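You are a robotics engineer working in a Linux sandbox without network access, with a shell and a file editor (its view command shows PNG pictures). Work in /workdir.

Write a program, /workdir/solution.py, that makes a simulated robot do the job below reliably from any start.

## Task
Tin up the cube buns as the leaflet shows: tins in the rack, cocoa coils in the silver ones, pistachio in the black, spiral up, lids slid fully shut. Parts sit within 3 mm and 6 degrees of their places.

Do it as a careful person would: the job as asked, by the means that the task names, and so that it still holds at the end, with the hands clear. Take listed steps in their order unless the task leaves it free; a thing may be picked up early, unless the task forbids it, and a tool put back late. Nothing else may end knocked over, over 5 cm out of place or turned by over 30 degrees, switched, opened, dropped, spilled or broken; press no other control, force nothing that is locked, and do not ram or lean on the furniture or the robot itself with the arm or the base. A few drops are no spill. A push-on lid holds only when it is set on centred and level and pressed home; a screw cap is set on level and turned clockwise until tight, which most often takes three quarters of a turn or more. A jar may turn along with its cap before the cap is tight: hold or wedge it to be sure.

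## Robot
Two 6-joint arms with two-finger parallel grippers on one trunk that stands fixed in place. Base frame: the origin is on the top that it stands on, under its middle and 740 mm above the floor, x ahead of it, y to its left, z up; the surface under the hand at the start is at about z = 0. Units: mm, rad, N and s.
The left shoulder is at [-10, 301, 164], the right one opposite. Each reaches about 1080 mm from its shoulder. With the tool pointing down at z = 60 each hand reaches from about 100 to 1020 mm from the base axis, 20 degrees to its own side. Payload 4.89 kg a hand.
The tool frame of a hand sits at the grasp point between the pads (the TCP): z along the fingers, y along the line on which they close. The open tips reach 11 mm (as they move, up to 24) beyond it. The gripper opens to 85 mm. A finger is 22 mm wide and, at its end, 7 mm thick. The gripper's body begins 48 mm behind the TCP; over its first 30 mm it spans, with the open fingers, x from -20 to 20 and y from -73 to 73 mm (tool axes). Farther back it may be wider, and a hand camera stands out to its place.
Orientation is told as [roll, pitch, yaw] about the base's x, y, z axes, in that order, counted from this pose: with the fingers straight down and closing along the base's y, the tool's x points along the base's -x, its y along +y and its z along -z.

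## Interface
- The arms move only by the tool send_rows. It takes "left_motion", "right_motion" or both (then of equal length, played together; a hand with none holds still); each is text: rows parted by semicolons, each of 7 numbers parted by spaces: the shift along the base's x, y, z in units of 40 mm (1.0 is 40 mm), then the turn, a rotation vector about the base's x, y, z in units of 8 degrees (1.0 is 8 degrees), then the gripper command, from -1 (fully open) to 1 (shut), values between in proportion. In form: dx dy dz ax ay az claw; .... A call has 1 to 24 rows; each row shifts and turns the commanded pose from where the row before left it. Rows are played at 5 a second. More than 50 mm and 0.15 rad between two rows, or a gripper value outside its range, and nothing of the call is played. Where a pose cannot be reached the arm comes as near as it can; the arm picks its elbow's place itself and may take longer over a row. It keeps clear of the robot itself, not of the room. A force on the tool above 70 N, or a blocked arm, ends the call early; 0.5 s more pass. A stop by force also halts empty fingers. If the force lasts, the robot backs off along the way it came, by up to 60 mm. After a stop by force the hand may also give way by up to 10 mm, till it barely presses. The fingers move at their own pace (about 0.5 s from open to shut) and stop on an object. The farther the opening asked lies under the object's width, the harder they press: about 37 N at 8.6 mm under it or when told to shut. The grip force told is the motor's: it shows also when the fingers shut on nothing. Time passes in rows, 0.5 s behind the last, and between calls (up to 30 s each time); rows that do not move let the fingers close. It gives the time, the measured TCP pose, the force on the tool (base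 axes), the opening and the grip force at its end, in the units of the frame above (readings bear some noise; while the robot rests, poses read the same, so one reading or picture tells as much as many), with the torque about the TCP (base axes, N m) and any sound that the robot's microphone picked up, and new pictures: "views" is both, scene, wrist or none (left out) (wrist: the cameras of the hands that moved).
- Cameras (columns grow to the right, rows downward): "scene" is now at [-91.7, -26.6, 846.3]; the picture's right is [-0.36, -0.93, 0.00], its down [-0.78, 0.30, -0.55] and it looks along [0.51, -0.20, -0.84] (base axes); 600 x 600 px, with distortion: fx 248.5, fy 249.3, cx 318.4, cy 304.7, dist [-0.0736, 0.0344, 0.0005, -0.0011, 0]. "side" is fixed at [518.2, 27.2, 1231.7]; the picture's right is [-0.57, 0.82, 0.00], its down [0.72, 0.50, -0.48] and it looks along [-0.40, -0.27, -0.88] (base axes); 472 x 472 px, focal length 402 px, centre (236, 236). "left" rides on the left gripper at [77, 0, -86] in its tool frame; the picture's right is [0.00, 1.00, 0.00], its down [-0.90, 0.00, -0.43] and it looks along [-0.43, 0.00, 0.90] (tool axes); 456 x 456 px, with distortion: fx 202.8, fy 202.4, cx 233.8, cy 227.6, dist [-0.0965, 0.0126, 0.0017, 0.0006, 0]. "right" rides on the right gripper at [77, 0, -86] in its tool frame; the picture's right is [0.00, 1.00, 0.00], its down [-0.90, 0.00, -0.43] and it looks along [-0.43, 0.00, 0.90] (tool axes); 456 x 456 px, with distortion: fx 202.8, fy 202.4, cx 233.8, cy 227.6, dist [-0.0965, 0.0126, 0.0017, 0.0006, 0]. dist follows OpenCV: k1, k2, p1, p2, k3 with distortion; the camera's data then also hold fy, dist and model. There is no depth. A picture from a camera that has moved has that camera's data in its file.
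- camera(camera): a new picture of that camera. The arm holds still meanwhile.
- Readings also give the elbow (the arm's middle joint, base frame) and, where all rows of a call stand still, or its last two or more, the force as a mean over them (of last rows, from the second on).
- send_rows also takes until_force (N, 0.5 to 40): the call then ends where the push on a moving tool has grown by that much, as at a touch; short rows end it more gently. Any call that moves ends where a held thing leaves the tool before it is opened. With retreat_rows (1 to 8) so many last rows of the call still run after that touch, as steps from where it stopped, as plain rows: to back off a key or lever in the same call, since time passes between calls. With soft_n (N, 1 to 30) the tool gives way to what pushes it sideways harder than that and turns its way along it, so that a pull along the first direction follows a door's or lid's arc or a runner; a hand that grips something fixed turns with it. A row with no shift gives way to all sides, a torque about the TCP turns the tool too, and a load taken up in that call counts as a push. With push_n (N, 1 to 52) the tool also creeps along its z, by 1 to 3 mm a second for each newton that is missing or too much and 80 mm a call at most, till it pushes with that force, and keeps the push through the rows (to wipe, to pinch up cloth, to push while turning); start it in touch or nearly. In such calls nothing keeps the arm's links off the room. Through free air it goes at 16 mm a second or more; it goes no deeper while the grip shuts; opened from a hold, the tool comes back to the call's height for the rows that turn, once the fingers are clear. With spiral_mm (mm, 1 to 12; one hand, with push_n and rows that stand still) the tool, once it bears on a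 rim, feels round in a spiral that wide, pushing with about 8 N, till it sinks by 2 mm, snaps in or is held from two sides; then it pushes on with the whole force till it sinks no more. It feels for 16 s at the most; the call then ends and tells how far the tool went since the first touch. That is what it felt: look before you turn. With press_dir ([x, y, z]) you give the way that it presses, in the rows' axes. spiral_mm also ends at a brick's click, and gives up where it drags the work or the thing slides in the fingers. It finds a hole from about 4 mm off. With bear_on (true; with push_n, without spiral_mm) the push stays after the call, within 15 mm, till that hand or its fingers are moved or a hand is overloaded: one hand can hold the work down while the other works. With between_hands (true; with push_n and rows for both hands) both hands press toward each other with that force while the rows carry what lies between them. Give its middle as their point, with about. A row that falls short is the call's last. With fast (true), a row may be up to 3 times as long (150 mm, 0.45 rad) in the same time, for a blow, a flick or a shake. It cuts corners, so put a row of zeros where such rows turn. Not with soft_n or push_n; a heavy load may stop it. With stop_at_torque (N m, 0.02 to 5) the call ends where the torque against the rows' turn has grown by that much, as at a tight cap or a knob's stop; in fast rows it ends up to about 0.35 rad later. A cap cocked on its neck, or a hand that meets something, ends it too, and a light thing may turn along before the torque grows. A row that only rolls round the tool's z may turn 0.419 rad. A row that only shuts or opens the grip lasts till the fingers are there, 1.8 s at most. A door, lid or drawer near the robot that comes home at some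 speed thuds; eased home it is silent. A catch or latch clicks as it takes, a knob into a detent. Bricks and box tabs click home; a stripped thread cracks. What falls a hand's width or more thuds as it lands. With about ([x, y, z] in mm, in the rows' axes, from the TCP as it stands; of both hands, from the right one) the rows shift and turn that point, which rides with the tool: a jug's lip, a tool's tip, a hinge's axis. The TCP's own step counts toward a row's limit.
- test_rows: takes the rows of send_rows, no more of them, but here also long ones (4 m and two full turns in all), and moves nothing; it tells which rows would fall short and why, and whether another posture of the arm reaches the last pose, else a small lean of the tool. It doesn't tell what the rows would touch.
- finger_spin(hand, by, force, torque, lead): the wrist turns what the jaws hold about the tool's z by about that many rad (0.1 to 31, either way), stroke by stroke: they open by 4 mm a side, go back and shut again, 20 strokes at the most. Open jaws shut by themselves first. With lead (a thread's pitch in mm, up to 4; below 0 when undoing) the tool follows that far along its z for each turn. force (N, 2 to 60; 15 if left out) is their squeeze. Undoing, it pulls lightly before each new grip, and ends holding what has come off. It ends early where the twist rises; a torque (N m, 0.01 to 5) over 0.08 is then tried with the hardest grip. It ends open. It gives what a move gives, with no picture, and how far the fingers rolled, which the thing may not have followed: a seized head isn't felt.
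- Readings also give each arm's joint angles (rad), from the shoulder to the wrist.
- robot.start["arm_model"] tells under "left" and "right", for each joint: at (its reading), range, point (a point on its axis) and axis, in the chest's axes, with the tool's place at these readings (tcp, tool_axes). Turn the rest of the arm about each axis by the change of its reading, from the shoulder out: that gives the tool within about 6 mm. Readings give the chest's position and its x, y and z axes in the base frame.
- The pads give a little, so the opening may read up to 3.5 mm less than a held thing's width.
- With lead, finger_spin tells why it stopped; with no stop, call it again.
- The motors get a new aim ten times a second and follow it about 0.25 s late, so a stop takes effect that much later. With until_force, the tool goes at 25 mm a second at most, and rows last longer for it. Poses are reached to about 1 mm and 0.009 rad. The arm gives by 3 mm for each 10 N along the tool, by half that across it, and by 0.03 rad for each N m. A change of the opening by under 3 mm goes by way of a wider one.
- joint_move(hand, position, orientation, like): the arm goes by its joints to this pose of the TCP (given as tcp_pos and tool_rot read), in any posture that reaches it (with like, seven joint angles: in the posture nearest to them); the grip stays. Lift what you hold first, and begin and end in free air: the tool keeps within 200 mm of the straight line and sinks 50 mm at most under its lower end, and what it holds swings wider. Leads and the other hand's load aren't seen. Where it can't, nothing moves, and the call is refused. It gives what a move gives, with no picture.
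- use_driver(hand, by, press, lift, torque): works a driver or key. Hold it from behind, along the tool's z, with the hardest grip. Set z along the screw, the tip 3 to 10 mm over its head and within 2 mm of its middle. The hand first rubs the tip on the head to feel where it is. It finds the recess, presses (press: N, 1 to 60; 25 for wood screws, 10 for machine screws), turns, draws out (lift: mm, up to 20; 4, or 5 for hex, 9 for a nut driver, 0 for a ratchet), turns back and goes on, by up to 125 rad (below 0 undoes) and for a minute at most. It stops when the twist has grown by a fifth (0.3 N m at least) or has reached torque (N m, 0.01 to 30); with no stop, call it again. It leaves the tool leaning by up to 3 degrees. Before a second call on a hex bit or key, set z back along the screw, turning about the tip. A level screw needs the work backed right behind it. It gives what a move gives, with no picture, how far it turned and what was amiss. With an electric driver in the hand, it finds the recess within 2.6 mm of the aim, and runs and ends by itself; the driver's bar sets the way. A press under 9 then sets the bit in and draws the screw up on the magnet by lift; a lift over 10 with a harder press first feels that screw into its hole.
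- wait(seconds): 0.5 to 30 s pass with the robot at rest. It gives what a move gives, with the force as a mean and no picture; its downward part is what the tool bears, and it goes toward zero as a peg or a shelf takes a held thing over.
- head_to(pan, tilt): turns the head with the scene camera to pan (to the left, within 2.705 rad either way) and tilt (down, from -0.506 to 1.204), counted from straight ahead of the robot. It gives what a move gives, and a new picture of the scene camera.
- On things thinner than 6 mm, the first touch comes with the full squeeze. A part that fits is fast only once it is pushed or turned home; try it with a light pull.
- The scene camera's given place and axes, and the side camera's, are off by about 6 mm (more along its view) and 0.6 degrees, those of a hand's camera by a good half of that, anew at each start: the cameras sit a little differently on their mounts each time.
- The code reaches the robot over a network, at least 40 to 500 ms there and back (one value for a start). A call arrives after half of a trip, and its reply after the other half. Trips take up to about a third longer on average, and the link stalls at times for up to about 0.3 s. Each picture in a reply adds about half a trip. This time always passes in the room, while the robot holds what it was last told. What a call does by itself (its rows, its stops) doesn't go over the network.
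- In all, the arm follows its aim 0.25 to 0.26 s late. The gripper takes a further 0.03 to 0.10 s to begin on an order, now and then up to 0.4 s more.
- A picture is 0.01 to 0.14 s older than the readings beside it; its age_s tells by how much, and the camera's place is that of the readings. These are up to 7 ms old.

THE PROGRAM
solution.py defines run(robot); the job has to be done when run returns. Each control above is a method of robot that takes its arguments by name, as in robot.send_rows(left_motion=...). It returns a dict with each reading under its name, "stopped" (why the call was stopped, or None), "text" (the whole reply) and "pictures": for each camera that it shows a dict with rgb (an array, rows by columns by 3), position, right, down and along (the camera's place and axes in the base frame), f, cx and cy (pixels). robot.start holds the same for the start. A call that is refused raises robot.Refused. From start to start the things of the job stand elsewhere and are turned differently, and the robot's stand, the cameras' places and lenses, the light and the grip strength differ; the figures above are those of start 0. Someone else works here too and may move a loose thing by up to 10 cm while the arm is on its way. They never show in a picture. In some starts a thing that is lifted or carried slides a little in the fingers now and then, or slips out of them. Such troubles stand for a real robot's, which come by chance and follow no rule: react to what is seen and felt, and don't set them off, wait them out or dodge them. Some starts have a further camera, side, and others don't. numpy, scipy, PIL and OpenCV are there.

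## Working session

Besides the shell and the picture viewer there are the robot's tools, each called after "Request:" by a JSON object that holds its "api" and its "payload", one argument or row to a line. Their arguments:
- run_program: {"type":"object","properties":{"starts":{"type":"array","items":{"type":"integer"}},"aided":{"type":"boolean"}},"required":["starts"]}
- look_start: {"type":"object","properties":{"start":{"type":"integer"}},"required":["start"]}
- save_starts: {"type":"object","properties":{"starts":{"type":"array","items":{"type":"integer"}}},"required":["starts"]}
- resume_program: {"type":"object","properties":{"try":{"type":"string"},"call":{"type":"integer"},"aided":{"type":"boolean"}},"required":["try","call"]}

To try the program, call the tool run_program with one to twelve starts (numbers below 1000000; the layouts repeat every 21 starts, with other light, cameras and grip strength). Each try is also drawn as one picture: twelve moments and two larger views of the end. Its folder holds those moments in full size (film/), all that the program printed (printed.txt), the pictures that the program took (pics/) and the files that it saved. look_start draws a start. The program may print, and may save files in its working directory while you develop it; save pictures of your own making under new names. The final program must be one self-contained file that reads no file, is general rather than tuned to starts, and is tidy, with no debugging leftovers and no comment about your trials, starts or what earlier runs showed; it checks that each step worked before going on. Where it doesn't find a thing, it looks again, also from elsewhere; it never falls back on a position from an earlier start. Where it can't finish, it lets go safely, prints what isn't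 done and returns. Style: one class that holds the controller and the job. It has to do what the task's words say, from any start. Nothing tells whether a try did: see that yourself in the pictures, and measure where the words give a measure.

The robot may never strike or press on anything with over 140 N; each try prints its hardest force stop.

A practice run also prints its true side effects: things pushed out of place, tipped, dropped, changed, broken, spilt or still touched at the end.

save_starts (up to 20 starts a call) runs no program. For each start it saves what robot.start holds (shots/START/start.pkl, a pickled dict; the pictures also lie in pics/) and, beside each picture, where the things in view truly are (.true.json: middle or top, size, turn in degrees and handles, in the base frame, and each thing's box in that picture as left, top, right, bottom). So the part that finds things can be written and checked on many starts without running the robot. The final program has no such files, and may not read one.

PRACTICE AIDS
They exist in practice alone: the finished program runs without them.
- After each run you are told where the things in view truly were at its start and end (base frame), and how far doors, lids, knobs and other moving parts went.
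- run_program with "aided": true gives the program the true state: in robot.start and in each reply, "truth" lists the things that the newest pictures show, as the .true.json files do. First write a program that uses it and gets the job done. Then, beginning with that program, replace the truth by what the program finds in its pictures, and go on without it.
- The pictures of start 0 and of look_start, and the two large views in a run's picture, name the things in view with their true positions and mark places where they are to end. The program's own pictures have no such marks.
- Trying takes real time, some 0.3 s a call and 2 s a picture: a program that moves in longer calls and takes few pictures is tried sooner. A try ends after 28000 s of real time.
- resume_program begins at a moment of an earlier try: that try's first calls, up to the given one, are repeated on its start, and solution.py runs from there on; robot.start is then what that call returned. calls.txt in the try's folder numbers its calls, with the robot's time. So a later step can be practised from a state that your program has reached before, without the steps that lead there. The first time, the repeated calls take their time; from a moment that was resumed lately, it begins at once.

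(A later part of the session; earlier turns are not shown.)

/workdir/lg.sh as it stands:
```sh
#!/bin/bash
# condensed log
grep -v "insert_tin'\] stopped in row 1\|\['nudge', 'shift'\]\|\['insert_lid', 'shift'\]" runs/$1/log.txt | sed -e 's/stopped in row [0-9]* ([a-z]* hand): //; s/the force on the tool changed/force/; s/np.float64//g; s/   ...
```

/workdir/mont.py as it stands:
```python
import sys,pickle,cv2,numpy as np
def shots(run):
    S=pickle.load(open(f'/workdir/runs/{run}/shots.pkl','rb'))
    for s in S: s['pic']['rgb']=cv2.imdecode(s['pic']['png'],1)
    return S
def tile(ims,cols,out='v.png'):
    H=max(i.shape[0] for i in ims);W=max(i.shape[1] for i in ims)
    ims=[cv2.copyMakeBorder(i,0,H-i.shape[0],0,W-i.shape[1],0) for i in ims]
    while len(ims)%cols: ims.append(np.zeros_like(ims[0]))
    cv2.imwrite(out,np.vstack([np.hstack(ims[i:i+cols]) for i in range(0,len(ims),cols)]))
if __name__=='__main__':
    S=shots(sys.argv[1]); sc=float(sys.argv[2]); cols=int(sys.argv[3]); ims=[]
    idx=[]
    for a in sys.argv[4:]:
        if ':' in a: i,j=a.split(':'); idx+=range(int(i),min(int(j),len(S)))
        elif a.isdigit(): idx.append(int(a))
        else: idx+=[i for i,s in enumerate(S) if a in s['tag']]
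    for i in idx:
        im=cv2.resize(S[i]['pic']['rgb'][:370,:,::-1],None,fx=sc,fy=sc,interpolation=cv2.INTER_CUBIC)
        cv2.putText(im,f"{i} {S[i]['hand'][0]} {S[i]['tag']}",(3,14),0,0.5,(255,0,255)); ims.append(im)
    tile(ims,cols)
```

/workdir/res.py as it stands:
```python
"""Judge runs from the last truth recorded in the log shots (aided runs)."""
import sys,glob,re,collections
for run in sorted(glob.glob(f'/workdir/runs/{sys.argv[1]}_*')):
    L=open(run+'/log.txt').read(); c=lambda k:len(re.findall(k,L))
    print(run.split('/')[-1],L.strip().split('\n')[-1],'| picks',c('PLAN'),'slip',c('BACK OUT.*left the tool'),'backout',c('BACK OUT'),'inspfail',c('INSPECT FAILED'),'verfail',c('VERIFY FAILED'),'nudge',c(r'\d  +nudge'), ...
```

Request:
{"api": "run_program", "payload": {
  "starts": [100,101,102,103,104,105,106,107,108,109,110,111],
  "aided": true
}}

```text
start 100: the program ran to its end; ended at 545 s after 457 calls; force stops 0; side effects: none; picture: runs/025_start100/film.png
truly, at the start (base frame, mm): tin rack middle [266.0, 43.0, 15.0], turned -88.0 degrees; cube tin middle [224.0, 304.0, 28.0], turned 147.0 degrees; cocoa dough coil middle [475.0, -36.0, 14.0], turned 21.0 degrees; sliding lid middle [212.0, -286.0, 13.0], turned 29.0 degrees; cube tin middle [452.0, 278.0, 28.0], turned 140.0 degrees; pistachio dough coil middle [440.0, -225.0, 14.0], turned -10.0 degrees; sliding lid middle [306.0, -412.0, 13.0], turned -101.0 degrees; cube tin middle [230.0, 420.0, 28.0], turned -166.0 degrees; cocoa dough coil middle [131.0, -18.0, 14.0], turned 158.0 degrees; sliding lid middle [529.0, -203.0, 13.0], turned 107.0 degrees; cube tin middle [361.0, 304.0, 28.0], turned -93.0 degrees; pistachio dough coil middle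 [131.0, 116.0, 14.0], turned -78.0 degrees; sliding lid middle [353.0, -244.0, 13.0], turned -105.0 degrees; leaflet middle [631.0, 92.0, 133.0], turned -90.0 degrees; pastry board middle [376.0, 50.0, 4.0], turned -90.0 degrees; brownie pack middle [146.0, -685.0, 9.0], turned -4.0 degrees
truly, at the end (base frame, mm): tin rack middle [268.0, 43.0, 15.0], turned -89.0 degrees; cube tin middle [275.0, 176.0, 31.0], turned 91.0 degrees; cocoa dough coil middle [275.0, 175.0, 21.0], turned 48.0 degrees; sliding lid middle [281.0, -88.0, 67.0], turned -89.0 degrees; cube tin middle [277.0, 88.0, 31.0], turned 91.0 degrees; pistachio dough coil middle [278.0, 88.0, 21.0], turned 52.0 degrees; sliding lid middle [280.0, -1.0, 67.0], turned -89.0 degrees; cube tin middle [279.0, -1.0, 31.0], turned 91.0 degrees; cocoa dough coil middle [277.0, -2.0, 21.0], turned 74.0 degrees; sliding lid middle [278.0, 89.0, 67.0], turned -89.0 degrees; cube tin middle [280.0, -88.0, 31.0], turned -89.0 degrees; pistachio dough coil middle [280.0, -87.0, 21.0], turned -109.0 degrees; sliding lid middle [276.0, 177.0, 67.0], turned -89.0 degrees; pastry board middle [376.0, 50.0, 4.0], turned -90.0 degrees; leaflet middle [631.0, 92.0, 133.0], turned -90.0 degrees
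All four buns are tinned up.

start 101: the program ran to its end; ended at 761 s after 584 calls; force stops 0; side effects: none; picture: runs/025_start101/film.png
truly, at the start (base frame, mm): tin rack middle [268.0, 22.0, 15.0], turned -90.0 degrees; cube tin middle [121.0, 286.0, 28.0], turned -129.0 degrees; cocoa dough coil middle [138.0, 139.0, 14.0], turned 106.0 degrees; sliding lid middle [82.0, -281.0, 13.0], turned 170.0 degrees; cube tin middle [309.0, 431.0, 28.0], turned -91.0 degrees; pistachio dough coil middle [424.0, -92.0, 22.0], turned -80.0 degrees; sliding lid middle [498.0, -367.0, 13.0], turned -107.0 degrees; cube tin middle [264.0, 336.0, 28.0], turned -44.0 degrees; cocoa dough coil middle [455.0, 187.0, 22.0], turned -127.0 degrees; sliding lid middle [389.0, -340.0, 13.0], turned -66.0 degrees; cube tin middle [514.0, 295.0, 28.0], turned -153.0 degrees; pistachio dough coil middle [468.0, 102.0, 18.0], turned -50.0 degrees; sliding lid middle [239.0, -237.0, 13.0], turned -19.0 degrees; leaflet middle [616.0, -43.0, 133.0], turned -90.0 degrees; pastry board middle [406.0, 46.0, 4.0], turned -96.0 degrees; brownie pack middle [146.0, -685.0, 9.0], turned -4.0 degrees
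truly, at the end (base frame, mm): tin rack middle [271.0, 22.0, 15.0], turned -89.0 degrees; cube tin middle [282.0, -22.0, 31.0], turned -90.0 degrees; cocoa dough coil middle [281.0, -23.0, 21.0], turned 106.0 degrees; sliding lid middle [284.0, -108.0, 67.0], turned -90.0 degrees; cube tin middle [283.0, -109.0, 31.0], turned -89.0 degrees; pistachio dough coil middle [281.0, 66.0, 21.0], turned -48.0 degrees; sliding lid middle [282.0, 67.0, 67.0], turned -90.0 degrees; cube tin middle [280.0, 155.0, 31.0], turned -89.0 degrees; cocoa dough coil middle [280.0, 156.0, 21.0], turned -130.0 degrees; sliding lid middle [281.0, 154.0, 67.0], turned -89.0 degrees; cube tin middle [281.0, 67.0, 31.0], turned -90.0 degrees; pistachio dough coil middle [283.0, -109.0, 21.0], turned 4.0 degrees; sliding lid middle [283.0, -21.0, 67.0], turned -90.0 degrees; pastry board middle [406.0, 46.0, 4.0], turned -96.0 degrees; leaflet middle [616.0, -43.0, 133.0], turned -90.0 degrees
Trouble with a lid: the lid does not slide on
All four buns are tinned up.

start 102: the program ran to its end; ended at 809 s after 633 calls; force stops 0; side effects: none; picture: runs/025_start102/film.png
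truly, at the start (base frame, mm): tin rack middle [244.0, 130.0, 15.0], turned -91.0 degrees; cube tin middle [69.0, 115.0, 28.0], turned -96.0 degrees; cocoa dough coil middle [425.0, 225.0, 19.0], turned 152.0 degrees; sliding lid middle [185.0, -129.0, 13.0], turned 25.0 degrees; cube tin middle [309.0, 404.0, 28.0], turned 170.0 degrees; pistachio dough coil middle [444.0, -259.0, 14.0], turned 75.0 degrees; sliding lid middle [123.0, -258.0, 13.0], turned -110.0 degrees; cube tin middle [205.0, 452.0, 28.0], turned -51.0 degrees; cocoa dough coil middle [344.0, 156.0, 22.0], turned -18.0 degrees; sliding lid middle [238.0, -261.0, 13.0], turned -105.0 degrees; cube tin middle [501.0, 318.0, 28.0], turned 93.0 degrees; pistachio dough coil middle [420.0, 336.0, 14.0], turned 90.0 degrees; sliding lid middle [436.0, -92.0, 13.0], turned 23.0 degrees; leaflet middle [601.0, 55.0, 133.0], turned -89.0 degrees; pastry board middle [378.0, 119.0, 4.0], turned -88.0 degrees
truly, at the end (base frame, mm): tin rack middle [244.0, 130.0, 15.0], turned -91.0 degrees; cube tin middle [253.0, 85.0, 31.0], turned -91.0 degrees; cocoa dough coil middle [252.0, 87.0, 21.0], turned 70.0 degrees; sliding lid middle [254.0, 85.0, 67.0], turned -91.0 degrees; cube tin middle [255.0, 174.0, 31.0], turned -91.0 degrees; pistachio dough coil middle [255.0, 175.0, 21.0], turned -82.0 degrees; sliding lid middle [258.0, 262.0, 67.0], turned -91.0 degrees; cube tin middle [257.0, 262.0, 31.0], turned -91.0 degrees; cocoa dough coil middle [257.0, 262.0, 21.0], turned -74.0 degrees; sliding lid middle [256.0, 175.0, 67.0], turned -91.0 degrees; cube tin middle [251.0, -3.0, 31.0], turned 89.0 degrees; pistachio dough coil middle [251.0, -2.0, 21.0], turned 20.0 degrees; sliding lid middle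 [252.0, -3.0, 67.0], turned -92.0 degrees; pastry board middle [377.0, 119.0, 4.0], turned -88.0 degrees; leaflet middle [601.0, 55.0, 133.0], turned -89.0 degrees
Trouble with a tin: the held thing left the tool
Trouble with a coil: the fingers did not close on the part
Trouble with a coil: the held thing left the tool
Trouble with a lid: the lid does not slide on
All four buns are tinned up.

start 103: the program ran to its end; ended at 707 s after 541 calls; force stops 0; side effects: none; picture: runs/025_start103/film.png
truly, at the start (base frame, mm): tin rack middle [252.0, -50.0, 15.0], turned -90.0 degrees; cube tin middle [447.0, 145.0, 28.0], turned 42.0 degrees; cocoa dough coil middle [99.0, 11.0, 14.0], turned -138.0 degrees; sliding lid middle [121.0, -102.0, 13.0], turned 65.0 degrees; cube tin middle [273.0, 237.0, 28.0], turned 74.0 degrees; pistachio dough coil middle [469.0, -240.0, 19.0], turned -63.0 degrees; sliding lid middle [308.0, -303.0, 13.0], turned -76.0 degrees; cube tin middle [291.0, 329.0, 28.0], turned -79.0 degrees; cocoa dough coil middle [155.0, 107.0, 14.0], turned -175.0 degrees; sliding lid middle [453.0, -388.0, 13.0], turned -156.0 degrees; cube tin middle [39.0, 135.0, 28.0], turned -54.0 degrees; pistachio dough coil middle [439.0, 271.0, 14.0], turned 115.0 degrees; sliding lid middle [190.0, -317.0, 13.0], turned -19.0 degrees; leaflet middle [624.0, -95.0, 133.0], turned -92.0 degrees; pastry board middle [411.0, -89.0, 4.0], turned -81.0 degrees
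truly, at the end (base frame, mm): tin rack middle [252.0, -50.0, 15.0], turned -90.0 degrees; cube tin middle [262.0, 81.0, 31.0], turned 90.0 degrees; cocoa dough coil middle [262.0, -94.0, 21.0], turned 136.0 degrees; sliding lid middle [263.0, -92.0, 67.0], turned -90.0 degrees; cube tin middle [262.0, -181.0, 31.0], turned 90.0 degrees; pistachio dough coil middle [263.0, -6.0, 21.0], turned 5.0 degrees; sliding lid middle [263.0, -6.0, 67.0], turned -90.0 degrees; cube tin middle [262.0, -93.0, 31.0], turned -90.0 degrees; cocoa dough coil middle [262.0, 80.0, 21.0], turned -112.0 degrees; sliding lid middle [263.0, 81.0, 67.0], turned -90.0 degrees; cube tin middle [262.0, -6.0, 31.0], turned -90.0 degrees; pistachio dough coil middle [261.0, -182.0, 21.0], turned 111.0 degrees; sliding lid middle [263.0, -181.0, 67.0], turned -90.0 degrees; pastry board middle [411.0, -89.0, 4.0], turned -81.0 degrees; leaflet middle [624.0, -95.0, 133.0], turned -92.0 degrees
Trouble with a tin: stopped in row 2 (right hand): the force on the tool changed by as much as was asked; the commanded pose now lies on the row's line, as far along as the tool got
Trouble with a lid: the part has slipped
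All four buns are tinned up.

start 104: the program ran to its end; ended at 607 s after 435 calls; force stops 0; side effects: none; picture: runs/025_start104/film.png
truly, at the start (base frame, mm): tin rack middle [252.0, -150.0, 15.0], turned -90.0 degrees; cube tin middle [327.0, 95.0, 28.0], turned -5.0 degrees; cocoa dough coil middle [407.0, -100.0, 22.0], turned -121.0 degrees; sliding lid middle [328.0, -455.0, 13.0], turned 4.0 degrees; cube tin middle [320.0, 205.0, 28.0], turned -131.0 degrees; pistachio dough coil middle [441.0, -213.0, 22.0], turned -11.0 degrees; sliding lid middle [320.0, -566.0, 13.0], turned -72.0 degrees; cube tin middle [531.0, 111.0, 28.0], turned 27.0 degrees; cocoa dough coil middle [432.0, 43.0, 14.0], turned 132.0 degrees; sliding lid middle [103.0, -202.0, 13.0], turned -160.0 degrees; cube tin middle [81.0, 164.0, 28.0], turned 81.0 degrees; pistachio dough coil middle [97.0, -78.0, 14.0], turned -4.0 degrees; sliding lid middle [182.0, -613.0, 13.0], turned 112.0 degrees; leaflet middle [609.0, -197.0, 133.0], turned -85.0 degrees; pastry board middle [420.0, -167.0, 4.0], turned -90.0 degrees
truly, at the end (base frame, mm): tin rack middle [252.0, -150.0, 15.0], turned -90.0 degrees; cube tin middle [262.0, -195.0, 31.0], turned 90.0 degrees; cocoa dough coil middle [262.0, -19.0, 21.0], turned -89.0 degrees; sliding lid middle [263.0, -282.0, 67.0], turned -91.0 degrees; cube tin middle [262.0, -107.0, 31.0], turned -90.0 degrees; pistachio dough coil middle [262.0, -106.0, 21.0], turned 45.0 degrees; sliding lid middle [263.0, -107.0, 67.0], turned -90.0 degrees; cube tin middle [262.0, -18.0, 31.0], turned 90.0 degrees; cocoa dough coil middle [262.0, -195.0, 21.0], turned 160.0 degrees; sliding lid middle [263.0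, -196.0, 67.0], turned -90.0 degrees; cube tin middle [262.0, -282.0, 31.0], turned 90.0 degrees; pistachio dough coil middle [263.0, -282.0, 21.0], turned 178.0 degrees; sliding lid middle [263.0, -18.0, 67.0], turned -90.0 degrees; pastry board middle [420.0, -167.0, 4.0], turned -90.0 degrees; leaflet middle [609.0, -197.0, 133.0], turned -85.0 degrees
All four buns are tinned up.

start 105: the program ran to its end; ended at 926 s after 742 calls; force stops 0; side effects: none; picture: runs/025_start105/film.png
truly, at the start (base frame, mm): tin rack middle [260.0, -34.0, 15.0], turned -89.0 degrees; cube tin middle [255.0, 247.0, 28.0], turned 37.0 degrees; cocoa dough coil middle [292.0, -258.0, 14.0], turned -11.0 degrees; sliding lid middle [115.0, -301.0, 13.0], turned -171.0 degrees; cube tin middle [139.0, 164.0, 28.0], turned 101.0 degrees; pistachio dough coil middle [440.0, -49.0, 14.0], turned -109.0 degrees; sliding lid middle [198.0, -641.0, 13.0], turned -59.0 degrees; cube tin middle [489.0, 193.0, 28.0], turned -101.0 degrees; cocoa dough coil middle [360.0, 122.0, 14.0], turned -55.0 degrees; sliding lid middle [342.0, -553.0, 13.0], turned -138.0 degrees; cube tin middle [94.0, -135.0, 28.0], turned 167.0 degrees; pistachio dough coil middle [467.0, 75.0, 14.0], turned -133.0 degrees; sliding lid middle [248.0, -395.0, 13.0], turned 153.0 degrees; leaflet middle [626.0, -123.0, 133.0], turned -88.0 degrees; pastry board middle [376.0, -150.0, 4.0], turned -90.0 degrees
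truly, at the end (base frame, mm): tin rack middle [260.0, -35.0, 15.0], turned -89.0 degrees; cocoa dough coil middle [266.0, 97.0, 21.0], turned -40.0 degrees; sliding lid middle [275.0, -168.0, 67.0], turned -89.0 degrees; cube tin middle [269.0, 9.0, 31.0], turned 91.0 degrees; pistachio dough coil middle [269.0, 9.0, 21.0], turned -82.0 degrees; sliding lid middle [272.0, -78.0, 67.0], turned -89.0 degrees; cube tin middle [271.0, -78.0, 31.0], turned -89.0 degrees; cocoa dough coil middle [271.0, -78.0, 21.0], turned -82.0 degrees; sliding lid middle [268.0, 98.0, 67.0], turned -88.0 degrees; cube tin middle [274.0, -167.0, 31.0], turned -89.0 degrees; pistachio dough coil middle [273.0, -168.0, 21.0], turned -102.0 degrees; sliding lid middle [270.0, 9.0, 67.0], turned -89.0 degrees; pastry board middle [376.0, -150.0, 4.0], turned -90.0 degrees; leaflet middle [635.0, -121.0, 133.0], turned -90.0 degrees
Trouble with a coil: the held thing left the tool
Trouble with a coil: the held thing left the tool
Trouble with a coil: stopped in row 2 (right hand): the force on the tool changed by as much as was asked; the commanded pose now lies on the row's line, as far along as the tool got
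All four buns are tinned up.

start 106: the program ran to its end; ended at 711 s after 456 calls; force stops 0; side effects: none; picture: runs/025_start106/film.png
truly, at the start (base frame, mm): tin rack middle [252.0, 50.0, 15.0], turned -90.0 degrees; cube tin middle [131.0, 154.0, 28.0], turned 92.0 degrees; cocoa dough coil middle [375.0, -58.0, 22.0], turned 90.0 degrees; sliding lid middle [128.0, -60.0, 13.0], turned 123.0 degrees; cube tin middle [286.0, 429.0, 28.0], turned 168.0 degrees; pistachio dough coil middle [461.0, -14.0, 14.0], turned 81.0 degrees; sliding lid middle [272.0, -328.0, 13.0], turned -64.0 degrees; cube tin middle [394.0, 263.0, 28.0], turned 161.0 degrees; cocoa dough coil middle [431.0, 119.0, 18.0], turned -77.0 degrees; sliding lid middle [141.0, -235.0, 13.0], turned 45.0 degrees; cube tin middle [425.0, 360.0, 28.0], turned -31.0 degrees; pistachio dough coil middle [394.0, 10.0, 22.0], turned 7.0 degrees; sliding lid middle [473.0, -284.0, 13.0], turned -113.0 degrees; pastry board middle [375.0, -23.0, 4.0], turned -90.0 degrees; leaflet middle [614.0, 49.0, 133.0], turned -93.0 degrees
truly, at the end (base frame, mm): tin rack middle [253.0, 50.0, 15.0], turned -90.0 degrees; cube tin middle [263.0, 183.0, 31.0], turned 90.0 degrees; cocoa dough coil middle [262.0, 8.0, 21.0], turned 95.0 degrees; sliding lid middle [264.0, -82.0, 67.0], turned -90.0 degrees; cube tin middle [263.0, -81.0, 31.0], turned -90.0 degrees; pistachio dough coil middle [263.0, 95.0, 21.0], turned 136.0 degrees; sliding lid middle [264.0, 96.0, 67.0], turned -90.0 degrees; cube tin middle [263.0, 7.0, 31.0], turned -90.0 degrees; cocoa dough coil middle [263.0, 183.0, 21.0], turned -38.0 degrees; sliding lid middle [264.0, 7.0, 67.0], turned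 -90.0 degrees; cube tin middle [263.0, 95.0, 31.0], turned 90.0 degrees; pistachio dough coil middle [263.0, -82.0, 21.0], turned 36.0 degrees; sliding lid middle [264.0, 183.0, 67.0], turned -90.0 degrees; pastry board middle [375.0, -23.0, 4.0], turned -90.0 degrees; leaflet middle [614.0, 49.0, 133.0], turned -93.0 degrees
All four buns are tinned up.

start 107: the program ran to its end; ended at 625 s after 505 calls; force stops 0; side effects: none; picture: runs/025_start107/film.png
truly, at the start (base frame, mm): tin rack middle [254.0, -161.0, 15.0], turned -91.0 degrees; cube tin middle [267.0, 114.0, 28.0], turned -98.0 degrees; cocoa dough coil middle [90.0, -52.0, 14.0], turned 50.0 degrees; sliding lid middle [87.0, -286.0, 13.0], turned 118.0 degrees; cube tin middle [133.0, 235.0, 28.0], turned 120.0 degrees; pistachio dough coil middle [442.0, -123.0, 19.0], turned -54.0 degrees; sliding lid middle [270.0, -556.0, 13.0], turned -84.0 degrees; cube tin middle [502.0, 159.0, 28.0], turned -161.0 degrees; cocoa dough coil middle [414.0, -32.0, 22.0], turned 46.0 degrees; sliding lid middle [383.0, -497.0, 13.0], turned -147.0 degrees; cube tin middle [383.0, 71.0, 28.0], turned -138.0 degrees; pistachio dough coil middle [50.0, 109.0, 14.0], turned 126.0 degrees; sliding lid middle [185.0, -435.0, 13.0], turned -112.0 degrees; pastry board middle [393.0, -146.0, 4.0], turned -84.0 degrees; leaflet middle [599.0, -174.0, 133.0], turned -95.0 degrees
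truly, at the end (base frame, mm): tin rack middle [255.0, -161.0, 15.0], turned -91.0 degrees; cube tin middle [264.0, -206.0, 31.0], turned -91.0 degrees; cocoa dough coil middle [264.0, -208.0, 21.0], turned -13.0 degrees; sliding lid middle [267.0, -118.0, 67.0], turned -91.0 degrees; cube tin middle [263.0, -293.0, 31.0], turned -91.0 degrees; pistachio dough coil middle [266.0, -118.0, 21.0], turned -21.0 degrees; sliding lid middle [264.0, -293.0, 67.0], turned -91.0 degrees; cube tin middle [268.0, -30.0, 31.0], turned -91.0 degrees; cocoa dough coil middle [267.0, -31.0, 21.0], turned 68.0 degrees; sliding lid middle [269.0, -31.0, 67.0], turned -91.0 degrees; cube tin middle [266.0, -118.0, 31.0], turned -91.0 degrees; sliding lid middle [265.0, -206.0, 67.0], turned -91.0 degrees; pastry board middle [393.0, -146.0, 4.0], turned -84.0 degrees; leaflet middle [599.0, -174.0, 133.0], turned -95.0 degrees; docker handle middle [264.0, 376.0, 12.0], turned -87.0 degrees; drying board middle [406.0, 365.0, 10.0], turned -90.0 degrees
Trouble with a lid: the fingers did not close on the part
Trouble with a lid: the part has slipped
All four buns are tinned up.

start 108: the program ran to its end; ended at 532 s after 425 calls; force stops 0; side effects: none; picture: runs/025_start108/film.png
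truly, at the start (base frame, mm): tin rack middle [259.0, 67.0, 15.0], turned -89.0 degrees; cube tin middle [115.0, 266.0, 28.0], turned 53.0 degrees; cocoa dough coil middle [131.0, 45.0, 14.0], turned -117.0 degrees; sliding lid middle [109.0, -49.0, 13.0], turned -175.0 degrees; cube tin middle [292.0, 438.0, 28.0], turned -46.0 degrees; pistachio dough coil middle [411.0, 158.0, 22.0], turned -156.0 degrees; sliding lid middle [198.0, -209.0, 13.0], turned -4.0 degrees; cube tin middle [466.0, 373.0, 28.0], turned -35.0 degrees; cocoa dough coil middle [116.0, 124.0, 14.0], turned -158.0 degrees; sliding lid middle [479.0, -260.0, 13.0], turned -77.0 degrees; cube tin middle [349.0, 320.0, 28.0], turned -121.0 degrees; pistachio dough coil middle [398.0, 35.0, 22.0], turned -173.0 degrees; sliding lid middle [340.0, -222.0, 13.0], turned 80.0 degrees; leaflet middle [585.0, 54.0, 133.0], turned -80.0 degrees; pastry board middle [376.0, 50.0, 4.0], turned -90.0 degrees
truly, at the end (base frame, mm): tin rack middle [260.0, 68.0, 15.0], turned -89.0 degrees; cube tin middle [271.0, 25.0, 31.0], turned 91.0 degrees; cocoa dough coil middle [267.0, 200.0, 21.0], turned 121.0 degrees; sliding lid middle [274.0, -63.0, 67.0], turned -89.0 degrees; cube tin middle [273.0, -63.0, 31.0], turned -89.0 degrees; pistachio dough coil middle [272.0, -63.0, 21.0], turned -151.0 degrees; sliding lid middle [268.0, 201.0, 67.0], turned -89.0 degrees; cube tin middle [267.0, 201.0, 31.0], turned 91.0 degrees; cocoa dough coil middle [270.0, 24.0, 21.0], turned -149.0 degrees; sliding lid middle [270.0, 114.0, 67.0], turned -89.0 degrees; cube tin middle [269.0, 113.0, 31.0], turned -89.0 degrees; pistachio dough coil middle [270.0, 113.0, 21.0], turned -142.0 degrees; sliding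 lid middle [272.0, 26.0, 67.0], turned -89.0 degrees; pastry board middle [376.0, 50.0, 4.0], turned -90.0 degrees; leaflet middle [585.0, 54.0, 133.0], turned -80.0 degrees
All four buns are tinned up.

start 109: the program ran to its end; ended at 580 s after 520 calls; force stops 0; side effects: none; picture: runs/025_start109/film.png
truly, at the start (base frame, mm): tin rack middle [252.0, -50.0, 15.0], turned -90.0 degrees; cube tin middle [261.0, 196.0, 28.0], turned -82.0 degrees; cocoa dough coil middle [349.0, -166.0, 22.0], turned -68.0 degrees; sliding lid middle [70.0, -152.0, 13.0], turned 158.0 degrees; cube tin middle [170.0, 313.0, 28.0], turned -105.0 degrees; pistachio dough coil middle [426.0, 65.0, 22.0], turned -15.0 degrees; sliding lid middle [235.0, -362.0, 13.0], turned -45.0 degrees; cube tin middle [306.0, 324.0, 28.0], turned 3.0 degrees; cocoa dough coil middle [167.0, 222.0, 14.0], turned -76.0 degrees; sliding lid middle [386.0, -530.0, 13.0], turned 5.0 degrees; cube tin middle [427.0, 231.0, 28.0], turned -78.0 degrees; pistachio dough coil middle [116.0, -22.0, 14.0], turned -113.0 degrees; sliding lid middle [386.0, -270.0, 13.0], turned 161.0 degrees; leaflet middle [620.0, -140.0, 133.0], turned -89.0 degrees; pastry board middle [389.0, -37.0, 4.0], turned -94.0 degrees
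truly, at the end (base frame, mm): tin rack middle [253.0, -49.0, 15.0], turned -90.0 degrees; cube tin middle [262.0, 82.0, 31.0], turned -90.0 degrees; cocoa dough coil middle [262.0, 82.0, 21.0], turned -7.0 degrees; sliding lid middle [263.0, -4.0, 67.0], turned -90.0 degrees; cube tin middle [262.0, -4.0, 31.0], turned -90.0 degrees; pistachio dough coil middle [262.0, -5.0, 21.0], turned 17.0 degrees; sliding lid middle [264.0, -181.0, 67.0], turned -90.0 degrees; cube tin middle [263.0, -92.0, 31.0], turned 90.0 degrees; cocoa dough coil middle [263.0, -93.0, 21.0], turned -73.0 degrees; sliding lid middle [264.0, -91.0, 67.0], turned -90.0 degrees; cube tin middle [263.0, -181.0, 31.0], turned -90.0 degrees; pistachio dough coil middle [262.0, -181.0, 21.0], turned 49.0 degrees; sliding lid middle [263.0, 82.0, 67.0], turned -90.0 degrees; pastry board middle [389.0, -37.0, 4.0], turned -94.0 degrees; leaflet middle [620.0, -140.0, 133.0], turned -89.0 degrees
Trouble with a tin: the fingers did not close on the part
All four buns are tinned up.

start 110: the program ran to its end; ended at 524 s after 480 calls; force stops 0; side effects: none; picture: runs/025_start110/film.png
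truly, at the start (base frame, mm): tin rack middle [252.0, -50.0, 15.0], turned -90.0 degrees; cube tin middle [245.0, 206.0, 28.0], turned -75.0 degrees; cocoa dough coil middle [154.0, -88.0, 14.0], turned 162.0 degrees; sliding lid middle [256.0, -340.0, 13.0], turned -92.0 degrees; cube tin middle [242.0, 315.0, 28.0], turned -95.0 degrees; pistachio dough coil middle [428.0, -197.0, 19.0], turned 145.0 degrees; sliding lid middle [44.0, -284.0, 13.0], turned -158.0 degrees; cube tin middle [73.0, 268.0, 28.0], turned 20.0 degrees; cocoa dough coil middle [78.0, -165.0, 14.0], turned 41.0 degrees; sliding lid middle [423.0, -402.0, 13.0], turned -4.0 degrees; cube tin middle [347.0, 187.0, 28.0], turned 176.0 degrees; pistachio dough coil middle [395.0, 31.0, 22.0], turned -55.0 degrees; sliding lid middle [360.0, -302.0, 13.0], turned -71.0 degrees; leaflet middle [588.0, 56.0, 133.0], turned -87.0 degrees; pastry board middle [405.0, -39.0, 4.0], turned -84.0 degrees
truly, at the end (base frame, mm): tin rack middle [253.0, -50.0, 15.0], turned -90.0 degrees; cube tin middle [263.0, 83.0, 31.0], turned -90.0 degrees; cocoa dough coil middle [263.0, 84.0, 21.0], turned -170.0 degrees; sliding lid middle [264.0, -6.0, 67.0], turned -90.0 degrees; cube tin middle [262.0, -181.0, 31.0], turned -90.0 degrees; pistachio dough coil middle [263.0, -7.0, 21.0], turned -157.0 degrees; sliding lid middle [263.0, -181.0, 67.0], turned -90.0 degrees; cube tin middle [263.0, -95.0, 31.0], turned 90.0 degrees; cocoa dough coil middle [263.0, -94.0, 21.0], turned 46.0 degrees; sliding lid middle [263.0, -95.0, 67.0], turned -90.0 degrees; cube tin middle [263.0, -7.0, 31.0], turned -90.0 degrees; pistachio dough coil middle [263.0, -182.0, 21.0], turned -19.0 degrees; sliding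 lid middle [264.0, 83.0, 67.0], turned -90.0 degrees; pastry board middle [405.0, -39.0, 4.0], turned -84.0 degrees
All four buns are tinned up.

start 111: the program ran to its end; ended at 881 s after 568 calls; force stops 0; side effects: none; picture: runs/025_start111/film.png
truly, at the start (base frame, mm): tin rack middle [248.0, -154.0, 15.0], turned -89.0 degrees; cube tin middle [225.0, 108.0, 28.0], turned 65.0 degrees; cocoa dough coil middle [194.0, -496.0, 14.0], turned -74.0 degrees; sliding lid middle [300.0, -414.0, 13.0], turned 121.0 degrees; cube tin middle [92.0, 240.0, 28.0], turned 167.0 degrees; pistachio dough coil middle [73.0, -268.0, 14.0], turned -123.0 degrees; sliding lid middle [223.0, -621.0, 13.0], turned -35.0 degrees; cube tin middle [422.0, 68.0, 28.0], turned 8.0 degrees; cocoa dough coil middle [440.0, -235.0, 22.0], turned 165.0 degrees; sliding lid middle [343.0, -576.0, 13.0], turned -149.0 degrees; cube tin middle [417.0, 205.0, 28.0], turned -53.0 degrees; pistachio dough coil middle [464.0, -309.0, 22.0], turned 30.0 degrees; sliding lid middle [408.0, -458.0, 13.0], turned -125.0 degrees; leaflet middle [630.0, -192.0, 133.0], turned -89.0 degrees; pastry board middle [415.0, -196.0, 4.0], turned -73.0 degrees; brownie pack middle [146.0, -885.0, 9.0], turned -4.0 degrees
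truly, at the end (base frame, mm): tin rack middle [249.0, -154.0, 15.0], turned -89.0 degrees; cube tin middle [257.0, -22.0, 31.0], turned 91.0 degrees; cocoa dough coil middle [258.0, -199.0, 21.0], turned 27.0 degrees; sliding lid middle [260.0, -199.0, 67.0], turned -90.0 degrees; cube tin middle [260.0, -286.0, 31.0], turned -90.0 degrees; pistachio dough coil middle [259.0, -286.0, 21.0], turned -154.0 degrees; sliding lid middle [261.0, -285.0, 67.0], turned -90.0 degrees; cube tin middle [259.0, -199.0, 31.0], turned 90.0 degrees; cocoa dough coil middle [258.0, -23.0, 21.0], turned -74.0 degrees; sliding lid middle [258.0, -22.0, 67.0], turned -89.0 degrees; cube tin middle [258.0, -110.0, 31.0], turned -89.0 degrees; pistachio dough coil middle [258.0, -109.0, 21.0], turned 134.0 degrees; sliding lid middle [259.0, -110.0, 67.0], turned -89.0 degrees; pastry board middle [415.0, -196.0, 4.0], turned -73.0 degrees; leaflet middle [630.0, -192.0, 133.0], turned -89.0 degrees
Trouble with a tin: the held thing left the tool
Trouble with a coil: the held thing left the tool
Trouble with a lid: the part has slipped
All four buns are tinned up.
```

```bash
cd /workdir; python res.py 025; for n in 103 105; do echo == $n; ./lg.sh 025_start$n 210 | grep -v " inspect \| verify \| hold \| content \|nudge" | cut -c1-210 | tail -n +5; done
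```

```text
025_start100 544 #90 END cpu 47 | picks 12 slip 0 backout 0 inspfail 0 verfail 0 nudge 1 askew 0 jam 0 pour 0 noplan 0 err 0 | All four buns are tinned up.
025_start101 761 #107 END cpu 60 | picks 14 slip 0 backout 1 inspfail 0 verfail 1 nudge 2 askew 0 jam 3 pour 0 noplan 0 err 0 | All four buns are tinned up.
025_start102 809 #118 END cpu 95 | picks 16 slip 2 backout 4 inspfail 0 verfail 0 nudge 1 askew 0 jam 3 pour 0 noplan 0 err 0 | All four buns are tinned up.
025_start103 707 #109 END cpu 62 | picks 14 slip 0 backout 2 inspfail 0 verfail 0 nudge 4 askew 0 jam 0 pour 0 noplan 0 err 0 | All four buns are tinned up.
025_start104 606 #90 END cpu 49 | picks 12 slip 0 backout 0 inspfail 0 verfail 0 nudge 1 askew 0 jam 0 pour 0 noplan 0 err 0 | All four buns are tinned up.
025_start105 926 #152 END cpu 136 | picks 24 slip 2 backout 3 inspfail 0 verfail 0 nudge 2 askew 0 jam 0 pour 0 noplan 0 err 0 | All four buns are tinned up.
025_start106 711 #92 END cpu 48 | picks 12 slip 0 backout 0 inspfail 0 verfail 0 nudge 2 askew 0 jam 0 pour 0 noplan 0 err 0 | All four buns are tinned up.
025_start107 625 #103 END cpu 58 | picks 14 slip 0 backout 2 inspfail 0 verfail 0 nudge 1 askew 0 jam 0 pour 0 noplan 0 err 0 | All four buns are tinned up.
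025_start108 532 #88 END cpu 44 | picks 12 slip 0 backout 0 inspfail 0 verfail 0 nudge 0 askew 0 jam 0 pour 0 noplan 0 err 0 | All four buns are tinned up.
025_start109 580 #101 END cpu 54 | picks 13 slip 0 backout 1 inspfail 0 verfail 0 nudge 3 askew 0 jam 1 pour 0 noplan 0 err 0 | All four buns are tinned up.
025_start110 524 #90 END cpu 48 | picks 12 slip 0 backout 0 inspfail 0 verfail 0 nudge 1 askew 0 jam 0 pour 0 noplan 0 err 0 | All four buns are tinned up.
025_start111 881 #118 END cpu 82 | picks 16 slip 2 backout 3 inspfail 0 verfail 0 nudge 2 askew 0 jam 0 pour 0 noplan 0 err 0 | All four buns are tinned up.
== 103
128 #28 PLAN tin (446.6,145.0,0.0 y41 t0) -> 0 right lean 0/0 w 56 cost 14 
175 #33 PLAN tin (273.1,237.2,0.0 y75 t0) -> 1 right lean 0/0 w 56 cost 14 
185 #35 stop ['grasp', 'settle'] force [272.9 237.9 71.6] F [-1.1 0.2 2.3] w 70.6 []
185 #35 BACK OUT holding False force by as much as was asked; the commanded pose now lies on the row's line, as far along as the tool got
186 #35 SEEK tin [272.9 237.9 71.6]
197 #39 discover tin ['(330.7,236.7,0.0 y70 t0) s1 q0.90 l-2.2 ERR[-0.3 -0.3 0. ] tilt0'] 
197 #39 truth [([262.0, 82.0, 31.0], 0), ([331.0, 237.0, 28.0], 0), ([291.0, 329.0, 28.0], 0)]
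197 #39 PLAN tin (330.7,236.7,0.0 y70 t0) -> 3 right lean 0/0 w 56 cost 15 
233 #44 PLAN tin (290.9,329.3,0.0 y101 t0) -> 2 right lean 0/0 w 56 cost 21 
264 #49 PLAN tin (39.1,135.0,0.0 y127 t0) -> 1 right lean 30/30 w 56 cost 45 
296 #54 PLAN coil (468.8,-238.0,7.5 y0 t13) -> 1 right lean 13/0 w 42 cost 0 
346 #61 PLAN coil (439.6,270.3,0.0 y-0 t0) -> 3 right lean 0/0 w 42 cost 1 
397 #68 PLAN coil (154.5,106.9,0.0 y-0 t0) -> 0 right lean 0/0 w 42 cost 2 
444 #75 PLAN coil (99.7,10.2,0.0 y-0 t0) -> 2 right lean 0/0 w 42 cost 42 
488 #82 PLAN lid (453.0,-388.0,0.0 y-156 t0) -> 0 right lean 0/0 w 3 cost 2 
511 #85 BACK OUT holding True the part has slipped
520 #85 stop ['back_out', 'put_down'] force [ 442. -358.9 45. ] F [ 0. -0.4 -0.4] w 3.2 []
522 #85 stop ['back_out', 'put_down'] force [ 442.3 -358.9 44.1] F [-1.1 0.4 -0.1] w 3.2 []
525 #85 SEEK lid [ 442. -359.9 94.7]
536 #89 discover lid ['(454.4,-386.3,0.0 y-156 t0) sNone q0.89 l0.4 ERR[ 0.4 -0.3 -0.3] tilt0'] 
536 #89 truth [([308.0, -303.0, 13.0], 0), ([454.0, -386.0, 13.0], 0)]
536 #89 PLAN lid (121.3,-102.8,0.0 y65 t0) -> 2 right lean 0/0 w 3 cost 11 
576 #92 stop ['carry_out', 'insert_lid'] force [233.2 -93.8 88.2] F [-1.1 0.2 0.4] w 2.6 []
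581 #94 PLAN lid (454.4,-386.3,0.0 y-156 t0) -> 0 right lean 15/15 w 3 cost 16 
626 #99 PLAN lid (308.1,-303.7,0.0 y-76 t0) -> 1 right lean 15/15 w 3 cost 31 
662 #102 stop ['carry_out', 'insert_lid'] force [233.7 -1.2 94.9] F [-2.2 -0.2 0.5] w 2.7 []
668 #104 PLAN lid (190.3,-317.8,0.0 y-19 t0) -> 3 right lean 30/30 w 70 cost 96 
707 #109 END 
== 105
142 #35 PLAN tin (255.4,247.2,0.0 y37 t0) -> 0 right lean 0/0 w 56 cost 15 
183 #40 PLAN tin (139.1,163.4,0.0 y101 t0) -> 1 right lean 0/0 w 56 cost 15 
208 #45 PLAN tin (488.5,193.4,0.0 y79 t0) -> 2 right lean 0/0 w 56 cost 15 
238 #50 PLAN tin (94.0,-135.8,0.0 y167 t0) -> 3 right lean 0/0 w 56 cost 18 
264 #55 PLAN coil (440.2,-49.7,0.0 y1 t0) -> 1 right lean 0/0 w 42 cost 0 
307 #62 PLAN coil (361.6,121.5,0.0 y0 t0) -> 0 right lean 0/0 w 42 cost 1 
322 #64 BACK OUT holding False the held thing left the tool
324 #64 SEEK coil [333.8 114.9 118.1]
332 #68 discover coil ['(409.2,175.4,29.3 y-97 t175) s0 q1.13 l-0.5 ERR[0.1 0.3 1.6] tilt180'] 
332 #68 truth [([268.0, 9.0, 21.0], 0), ([410.0, 176.0, 14.0], 180), ([467.0, 75.0, 14.0], 0)]
332 #68 PLAN coil (467.9,74.6,0.0 y0 t0) -> 3 right lean 0/0 w 42 cost 1 
358 #73 PLAN coil (292.7,-258.1,0.0 y-0 t0) -> 0 right lean 0/0 w 42 cost 5 
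383 #78 PLAN coil (409.2,175.4,29.3 y-97 t175) -> (483.3,181.0,22.4 y-11 t87) right lean 45/45 w 42 cost 89 
401 #80 PLAN coil (410.5,177.1,0.0 y-2 t0) -> 2 right lean 0/0 w 42 cost 1 
406 #82 PLAN coil (409.8,175.6,26.5 y-55 t174) -> (481.1,182.1,22.5 y-0 t87) right lean 45/45 w 42 cost 89 
424 #84 PLAN coil (409.8,176.9,0.0 y-4 t0) -> 2 right lean 0/0 w 42 cost 1 
430 #86 PLAN coil (409.5,175.5,26.6 y-65 t174) -> (475.2,195.6,22.7 y-70 t87) right lean 45/45 w 42 cost 90 
469 #88 stop ['carry_out', 'put_down'] force [478.3 193.5 32.9] F [-0.1 0.9 0.9] w 42.3 []
471 #88 SEEK coil [488.5 193.4 23.4]
483 #92 discover coil ['(479.6,192.1,21.4 y82 t89) s0 q1.06 l-0.6 ERR[0.2 0.2 0.7] tilt90'] 
483 #92 truth [([493.0, 190.0, 21.0], 90)]
483 #92 PLAN coil (479.6,192.1,21.4 y82 t89) -> (363.8,124.3,5.4 y-38 t15) right lean 22/52 w 42 cost 52 
511 #94 BACK OUT holding True the held thing left the tool
526 #94 SEEK coil [498. 189.9 76. ]
538 #98 discover coil ['(390.7,152.4,21.8 y140 t89) s0 q1.14 l-0.6 ERR[ 0.8 -0.1 1.1] tilt90'] 
538 #98 truth [([381.0, 142.0, 21.0], 90)]
538 #98 PLAN coil (390.7,152.4,21.8 y140 t89) -> (363.9,124.2,5.4 y140 t15) right lean 30/44 w 42 cost 41 
553 #100 stop ['grasp', 'settle'] force [374.7 133.7 40.3] F [-0.3 0.1 1.3] w 60.5 []
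553 #100 BACK OUT holding False force by as much as was asked; the commanded pose now lies on the row's line, as far along as the tool got
554 #100 SEEK coil [374.7 133.7 40.3]
563 #104 discover coil ['(372.7,132.1,21.6 y139 t90) s0 q1.13 l-0.7 ERR[0.8 0.3 0.5] tilt90'] 
563 #104 truth [([264.0, 97.0, 21.0], 0), ([267.0, 9.0, 21.0], 0), ([381.0, 142.0, 21.0], 90)]
563 #104 PLAN coil (372.7,132.1,21.6 y139 t90) -> (465.6,72.0,5.4 y139 t15) right lean 38/38 w 42 cost 15 
590 #106 stop ['carry_out', 'put_down'] force [462. 67.9 33.7] F [ 0.3 -0.6 0.5] w 42.0 []
592 #106 SEEK coil [467.9 74.6 18.5]
602 #110 discover coil ['(468.8,75.7,27.4 y81 t178) s0 q1.02 l-0.7 ERR[ 1.1 0.3 -0.3] tilt180'] 
602 #110 truth [([468.0, 75.0, 14.0], 180)]
602 #110 PLAN coil (468.8,75.7,27.4 y81 t178) -> (365.7,134.4,22.8 y-37 t89) right lean 45/45 w 42 cost 93 
639 #112 stop ['carry_out', 'put_down'] force [364.9 131.5 33.5] F [1.1 0.4 0.3] w 42.0 []
642 #112 SEEK coil [361.6 121.5 23. ]
650 #116 discover coil ['(356.5,106.7,21.8 y163 t90) s0 q1.05 l-0.6 ERR[0.6 0.8 0.9] tilt90'] 
650 #116 truth [([264.0, 97.0, 21.0], 0), ([267.0, 9.0, 21.0], 0), ([360.0, 119.0, 21.0], 90)]
650 #116 PLAN coil (356.5,106.7,21.8 y163 t90) -> (465.3,72.2,5.4 y133 t15) right lean 37/37 w 42 cost 20 
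659 #118 PLAN coil (364.8,133.0,21.0 y163 t88) -> (441.2,-46.3,5.4 y163 t15) right lean 22/51 w 42 cost 81 
681 #120 stop ['carry_out', 'put_down'] force [444.1 -37.7 30.2] F [1.2 0.1 1.7] w 41.9 []
683 #120 SEEK coil [440.2 -49.7 18.5]
693 #124 discover coil ['(442.3,-44.0,0.0 y0 t0) s0 q0.85 l-0.9 ERR[ 0.3 -0. -0.3] tilt0'] 
693 #124 truth [([267.0, 9.0, 21.0], 0), ([442.0, -44.0, 14.0], 0)]
693 #124 PLAN coil (442.3,-44.0,0.0 y0 t0) -> 2 right lean 0/0 w 42 cost 1 
737 #131 PLAN lid (342.0,-553.9,0.0 y-138 t0) -> 0 right lean 0/0 w 3 cost 8 
777 #136 PLAN lid (198.4,-641.4,0.0 y-59 t0) -> 2 right lean 15/15 w 3 cost 23 
818 #141 PLAN lid (248.2,-394.9,0.0 y152 t0) -> 1 right lean 15/15 w 3 cost 27 
872 #146 PLAN lid (115.4,-301.6,0.0 y-171 t0) -> 3 left lean 30/30 w 3 cost 109 
897 #148 stop ['carry_out', 'insert_lid'] force [ 210.9 -160.6 112.4] F [ 1. -0.3 0.4] w 3.1 []
926 #152 END 
```

```bash
cd /workdir; ./lg.sh 025_start105 210 | sed -n '/^383/,/^538/p'; python mont.py 025_start105 1.1 4 78:86 92:94
```

```text
383 #78 content 0 q0.80 [ 1.1 -1. ] ERR[ 0.6 0.3 -0.3] tilt0 tin ERR[-0.5 -0.6 0. ] tilt0
383 #78 PLAN coil (409.2,175.4,29.3 y-97 t175) -> (483.3,181.0,22.4 y-11 t87) right lean 45/45 w 42 cost 89 
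401 #80 inspect 0.96 0.80 (410.5,177.1,0.0 y-2 t0) [ 1.3 1.7 -29.3] ERR[ 0.5 1.1 -0.3] tilt180
401 #80 PLAN coil (410.5,177.1,0.0 y-2 t0) -> 2 right lean 0/0 w 42 cost 1 
406 #82 inspect 0.92 0.86 (409.8,175.6,26.5 y-55 t174) [-0.7 -1.5 26.5] ERR[ 0.4 0.7 -1.1] tilt180
406 #82 PLAN coil (409.8,175.6,26.5 y-55 t174) -> (481.1,182.1,22.5 y-0 t87) right lean 45/45 w 42 cost 89 
424 #84 inspect 0.95 0.78 (409.8,176.9,0.0 y-4 t0) [ 0. 1.4 -26.5] ERR[-0.2 0.9 -0.3] tilt180
424 #84 PLAN coil (409.8,176.9,0.0 y-4 t0) -> 2 right lean 0/0 w 42 cost 1 
430 #86 inspect 0.94 0.90 (409.5,175.5,26.6 y-65 t174) [-0.3 -1.4 26.6] ERR[ 0.3 0.7 -1.1] tilt180
430 #86 PLAN coil (409.5,175.5,26.6 y-65 t174) -> (475.2,195.6,22.7 y-70 t87) right lean 45/45 w 42 cost 90 
448 #88 inspect 0.99 0.82 (409.4,177.7,26.9 y76 t174) [-0.1 2.2 0.3] ERR[ 0.3 0.5 -0.7] tilt180
469 #88 stop ['carry_out', 'put_down'] force [478.3 193.5 32.9] F [-0.1 0.9 0.9] w 42.3 []
471 #88 SEEK coil [488.5 193.4 23.4]
483 #92 discover coil ['(479.6,192.1,21.4 y82 t89) s0 q1.06 l-0.6 ERR[0.2 0.2 0.7] tilt90'] 
483 #92 truth [([493.0, 190.0, 21.0], 90)]
483 #92 PLAN coil (479.6,192.1,21.4 y82 t89) -> (363.8,124.3,5.4 y-38 t15) right lean 22/52 w 42 cost 52 
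495 #94 inspect 0.68 0.65 (477.7,191.0,21.3 y85 t95) [-1.9 -1.1 -0.1] ERR[-1.7 -0.1 -0.9] tilt90
511 #94 BACK OUT holding True the held thing left the tool
526 #94 SEEK coil [498. 189.9 76. ]
538 #98 discover coil ['(390.7,152.4,21.8 y140 t89) s0 q1.14 l-0.6 ERR[ 0.8 -0.1 1.1] tilt90'] Traceback (most recent call last):
  File "/workdir/mont.py", line 12, in <module>
    S=shots(sys.argv[1]); sc=float(sys.argv[2]); cols=int(sys.argv[3]); ims=[]
  File "/workdir/mont.py", line 4, in shots
    for s in S: s['pic']['rgb']=cv2.imdecode(s['pic']['png'],1)
                                             ~^^^^^^^
TypeError: string indices must be integers, not 'str'
```

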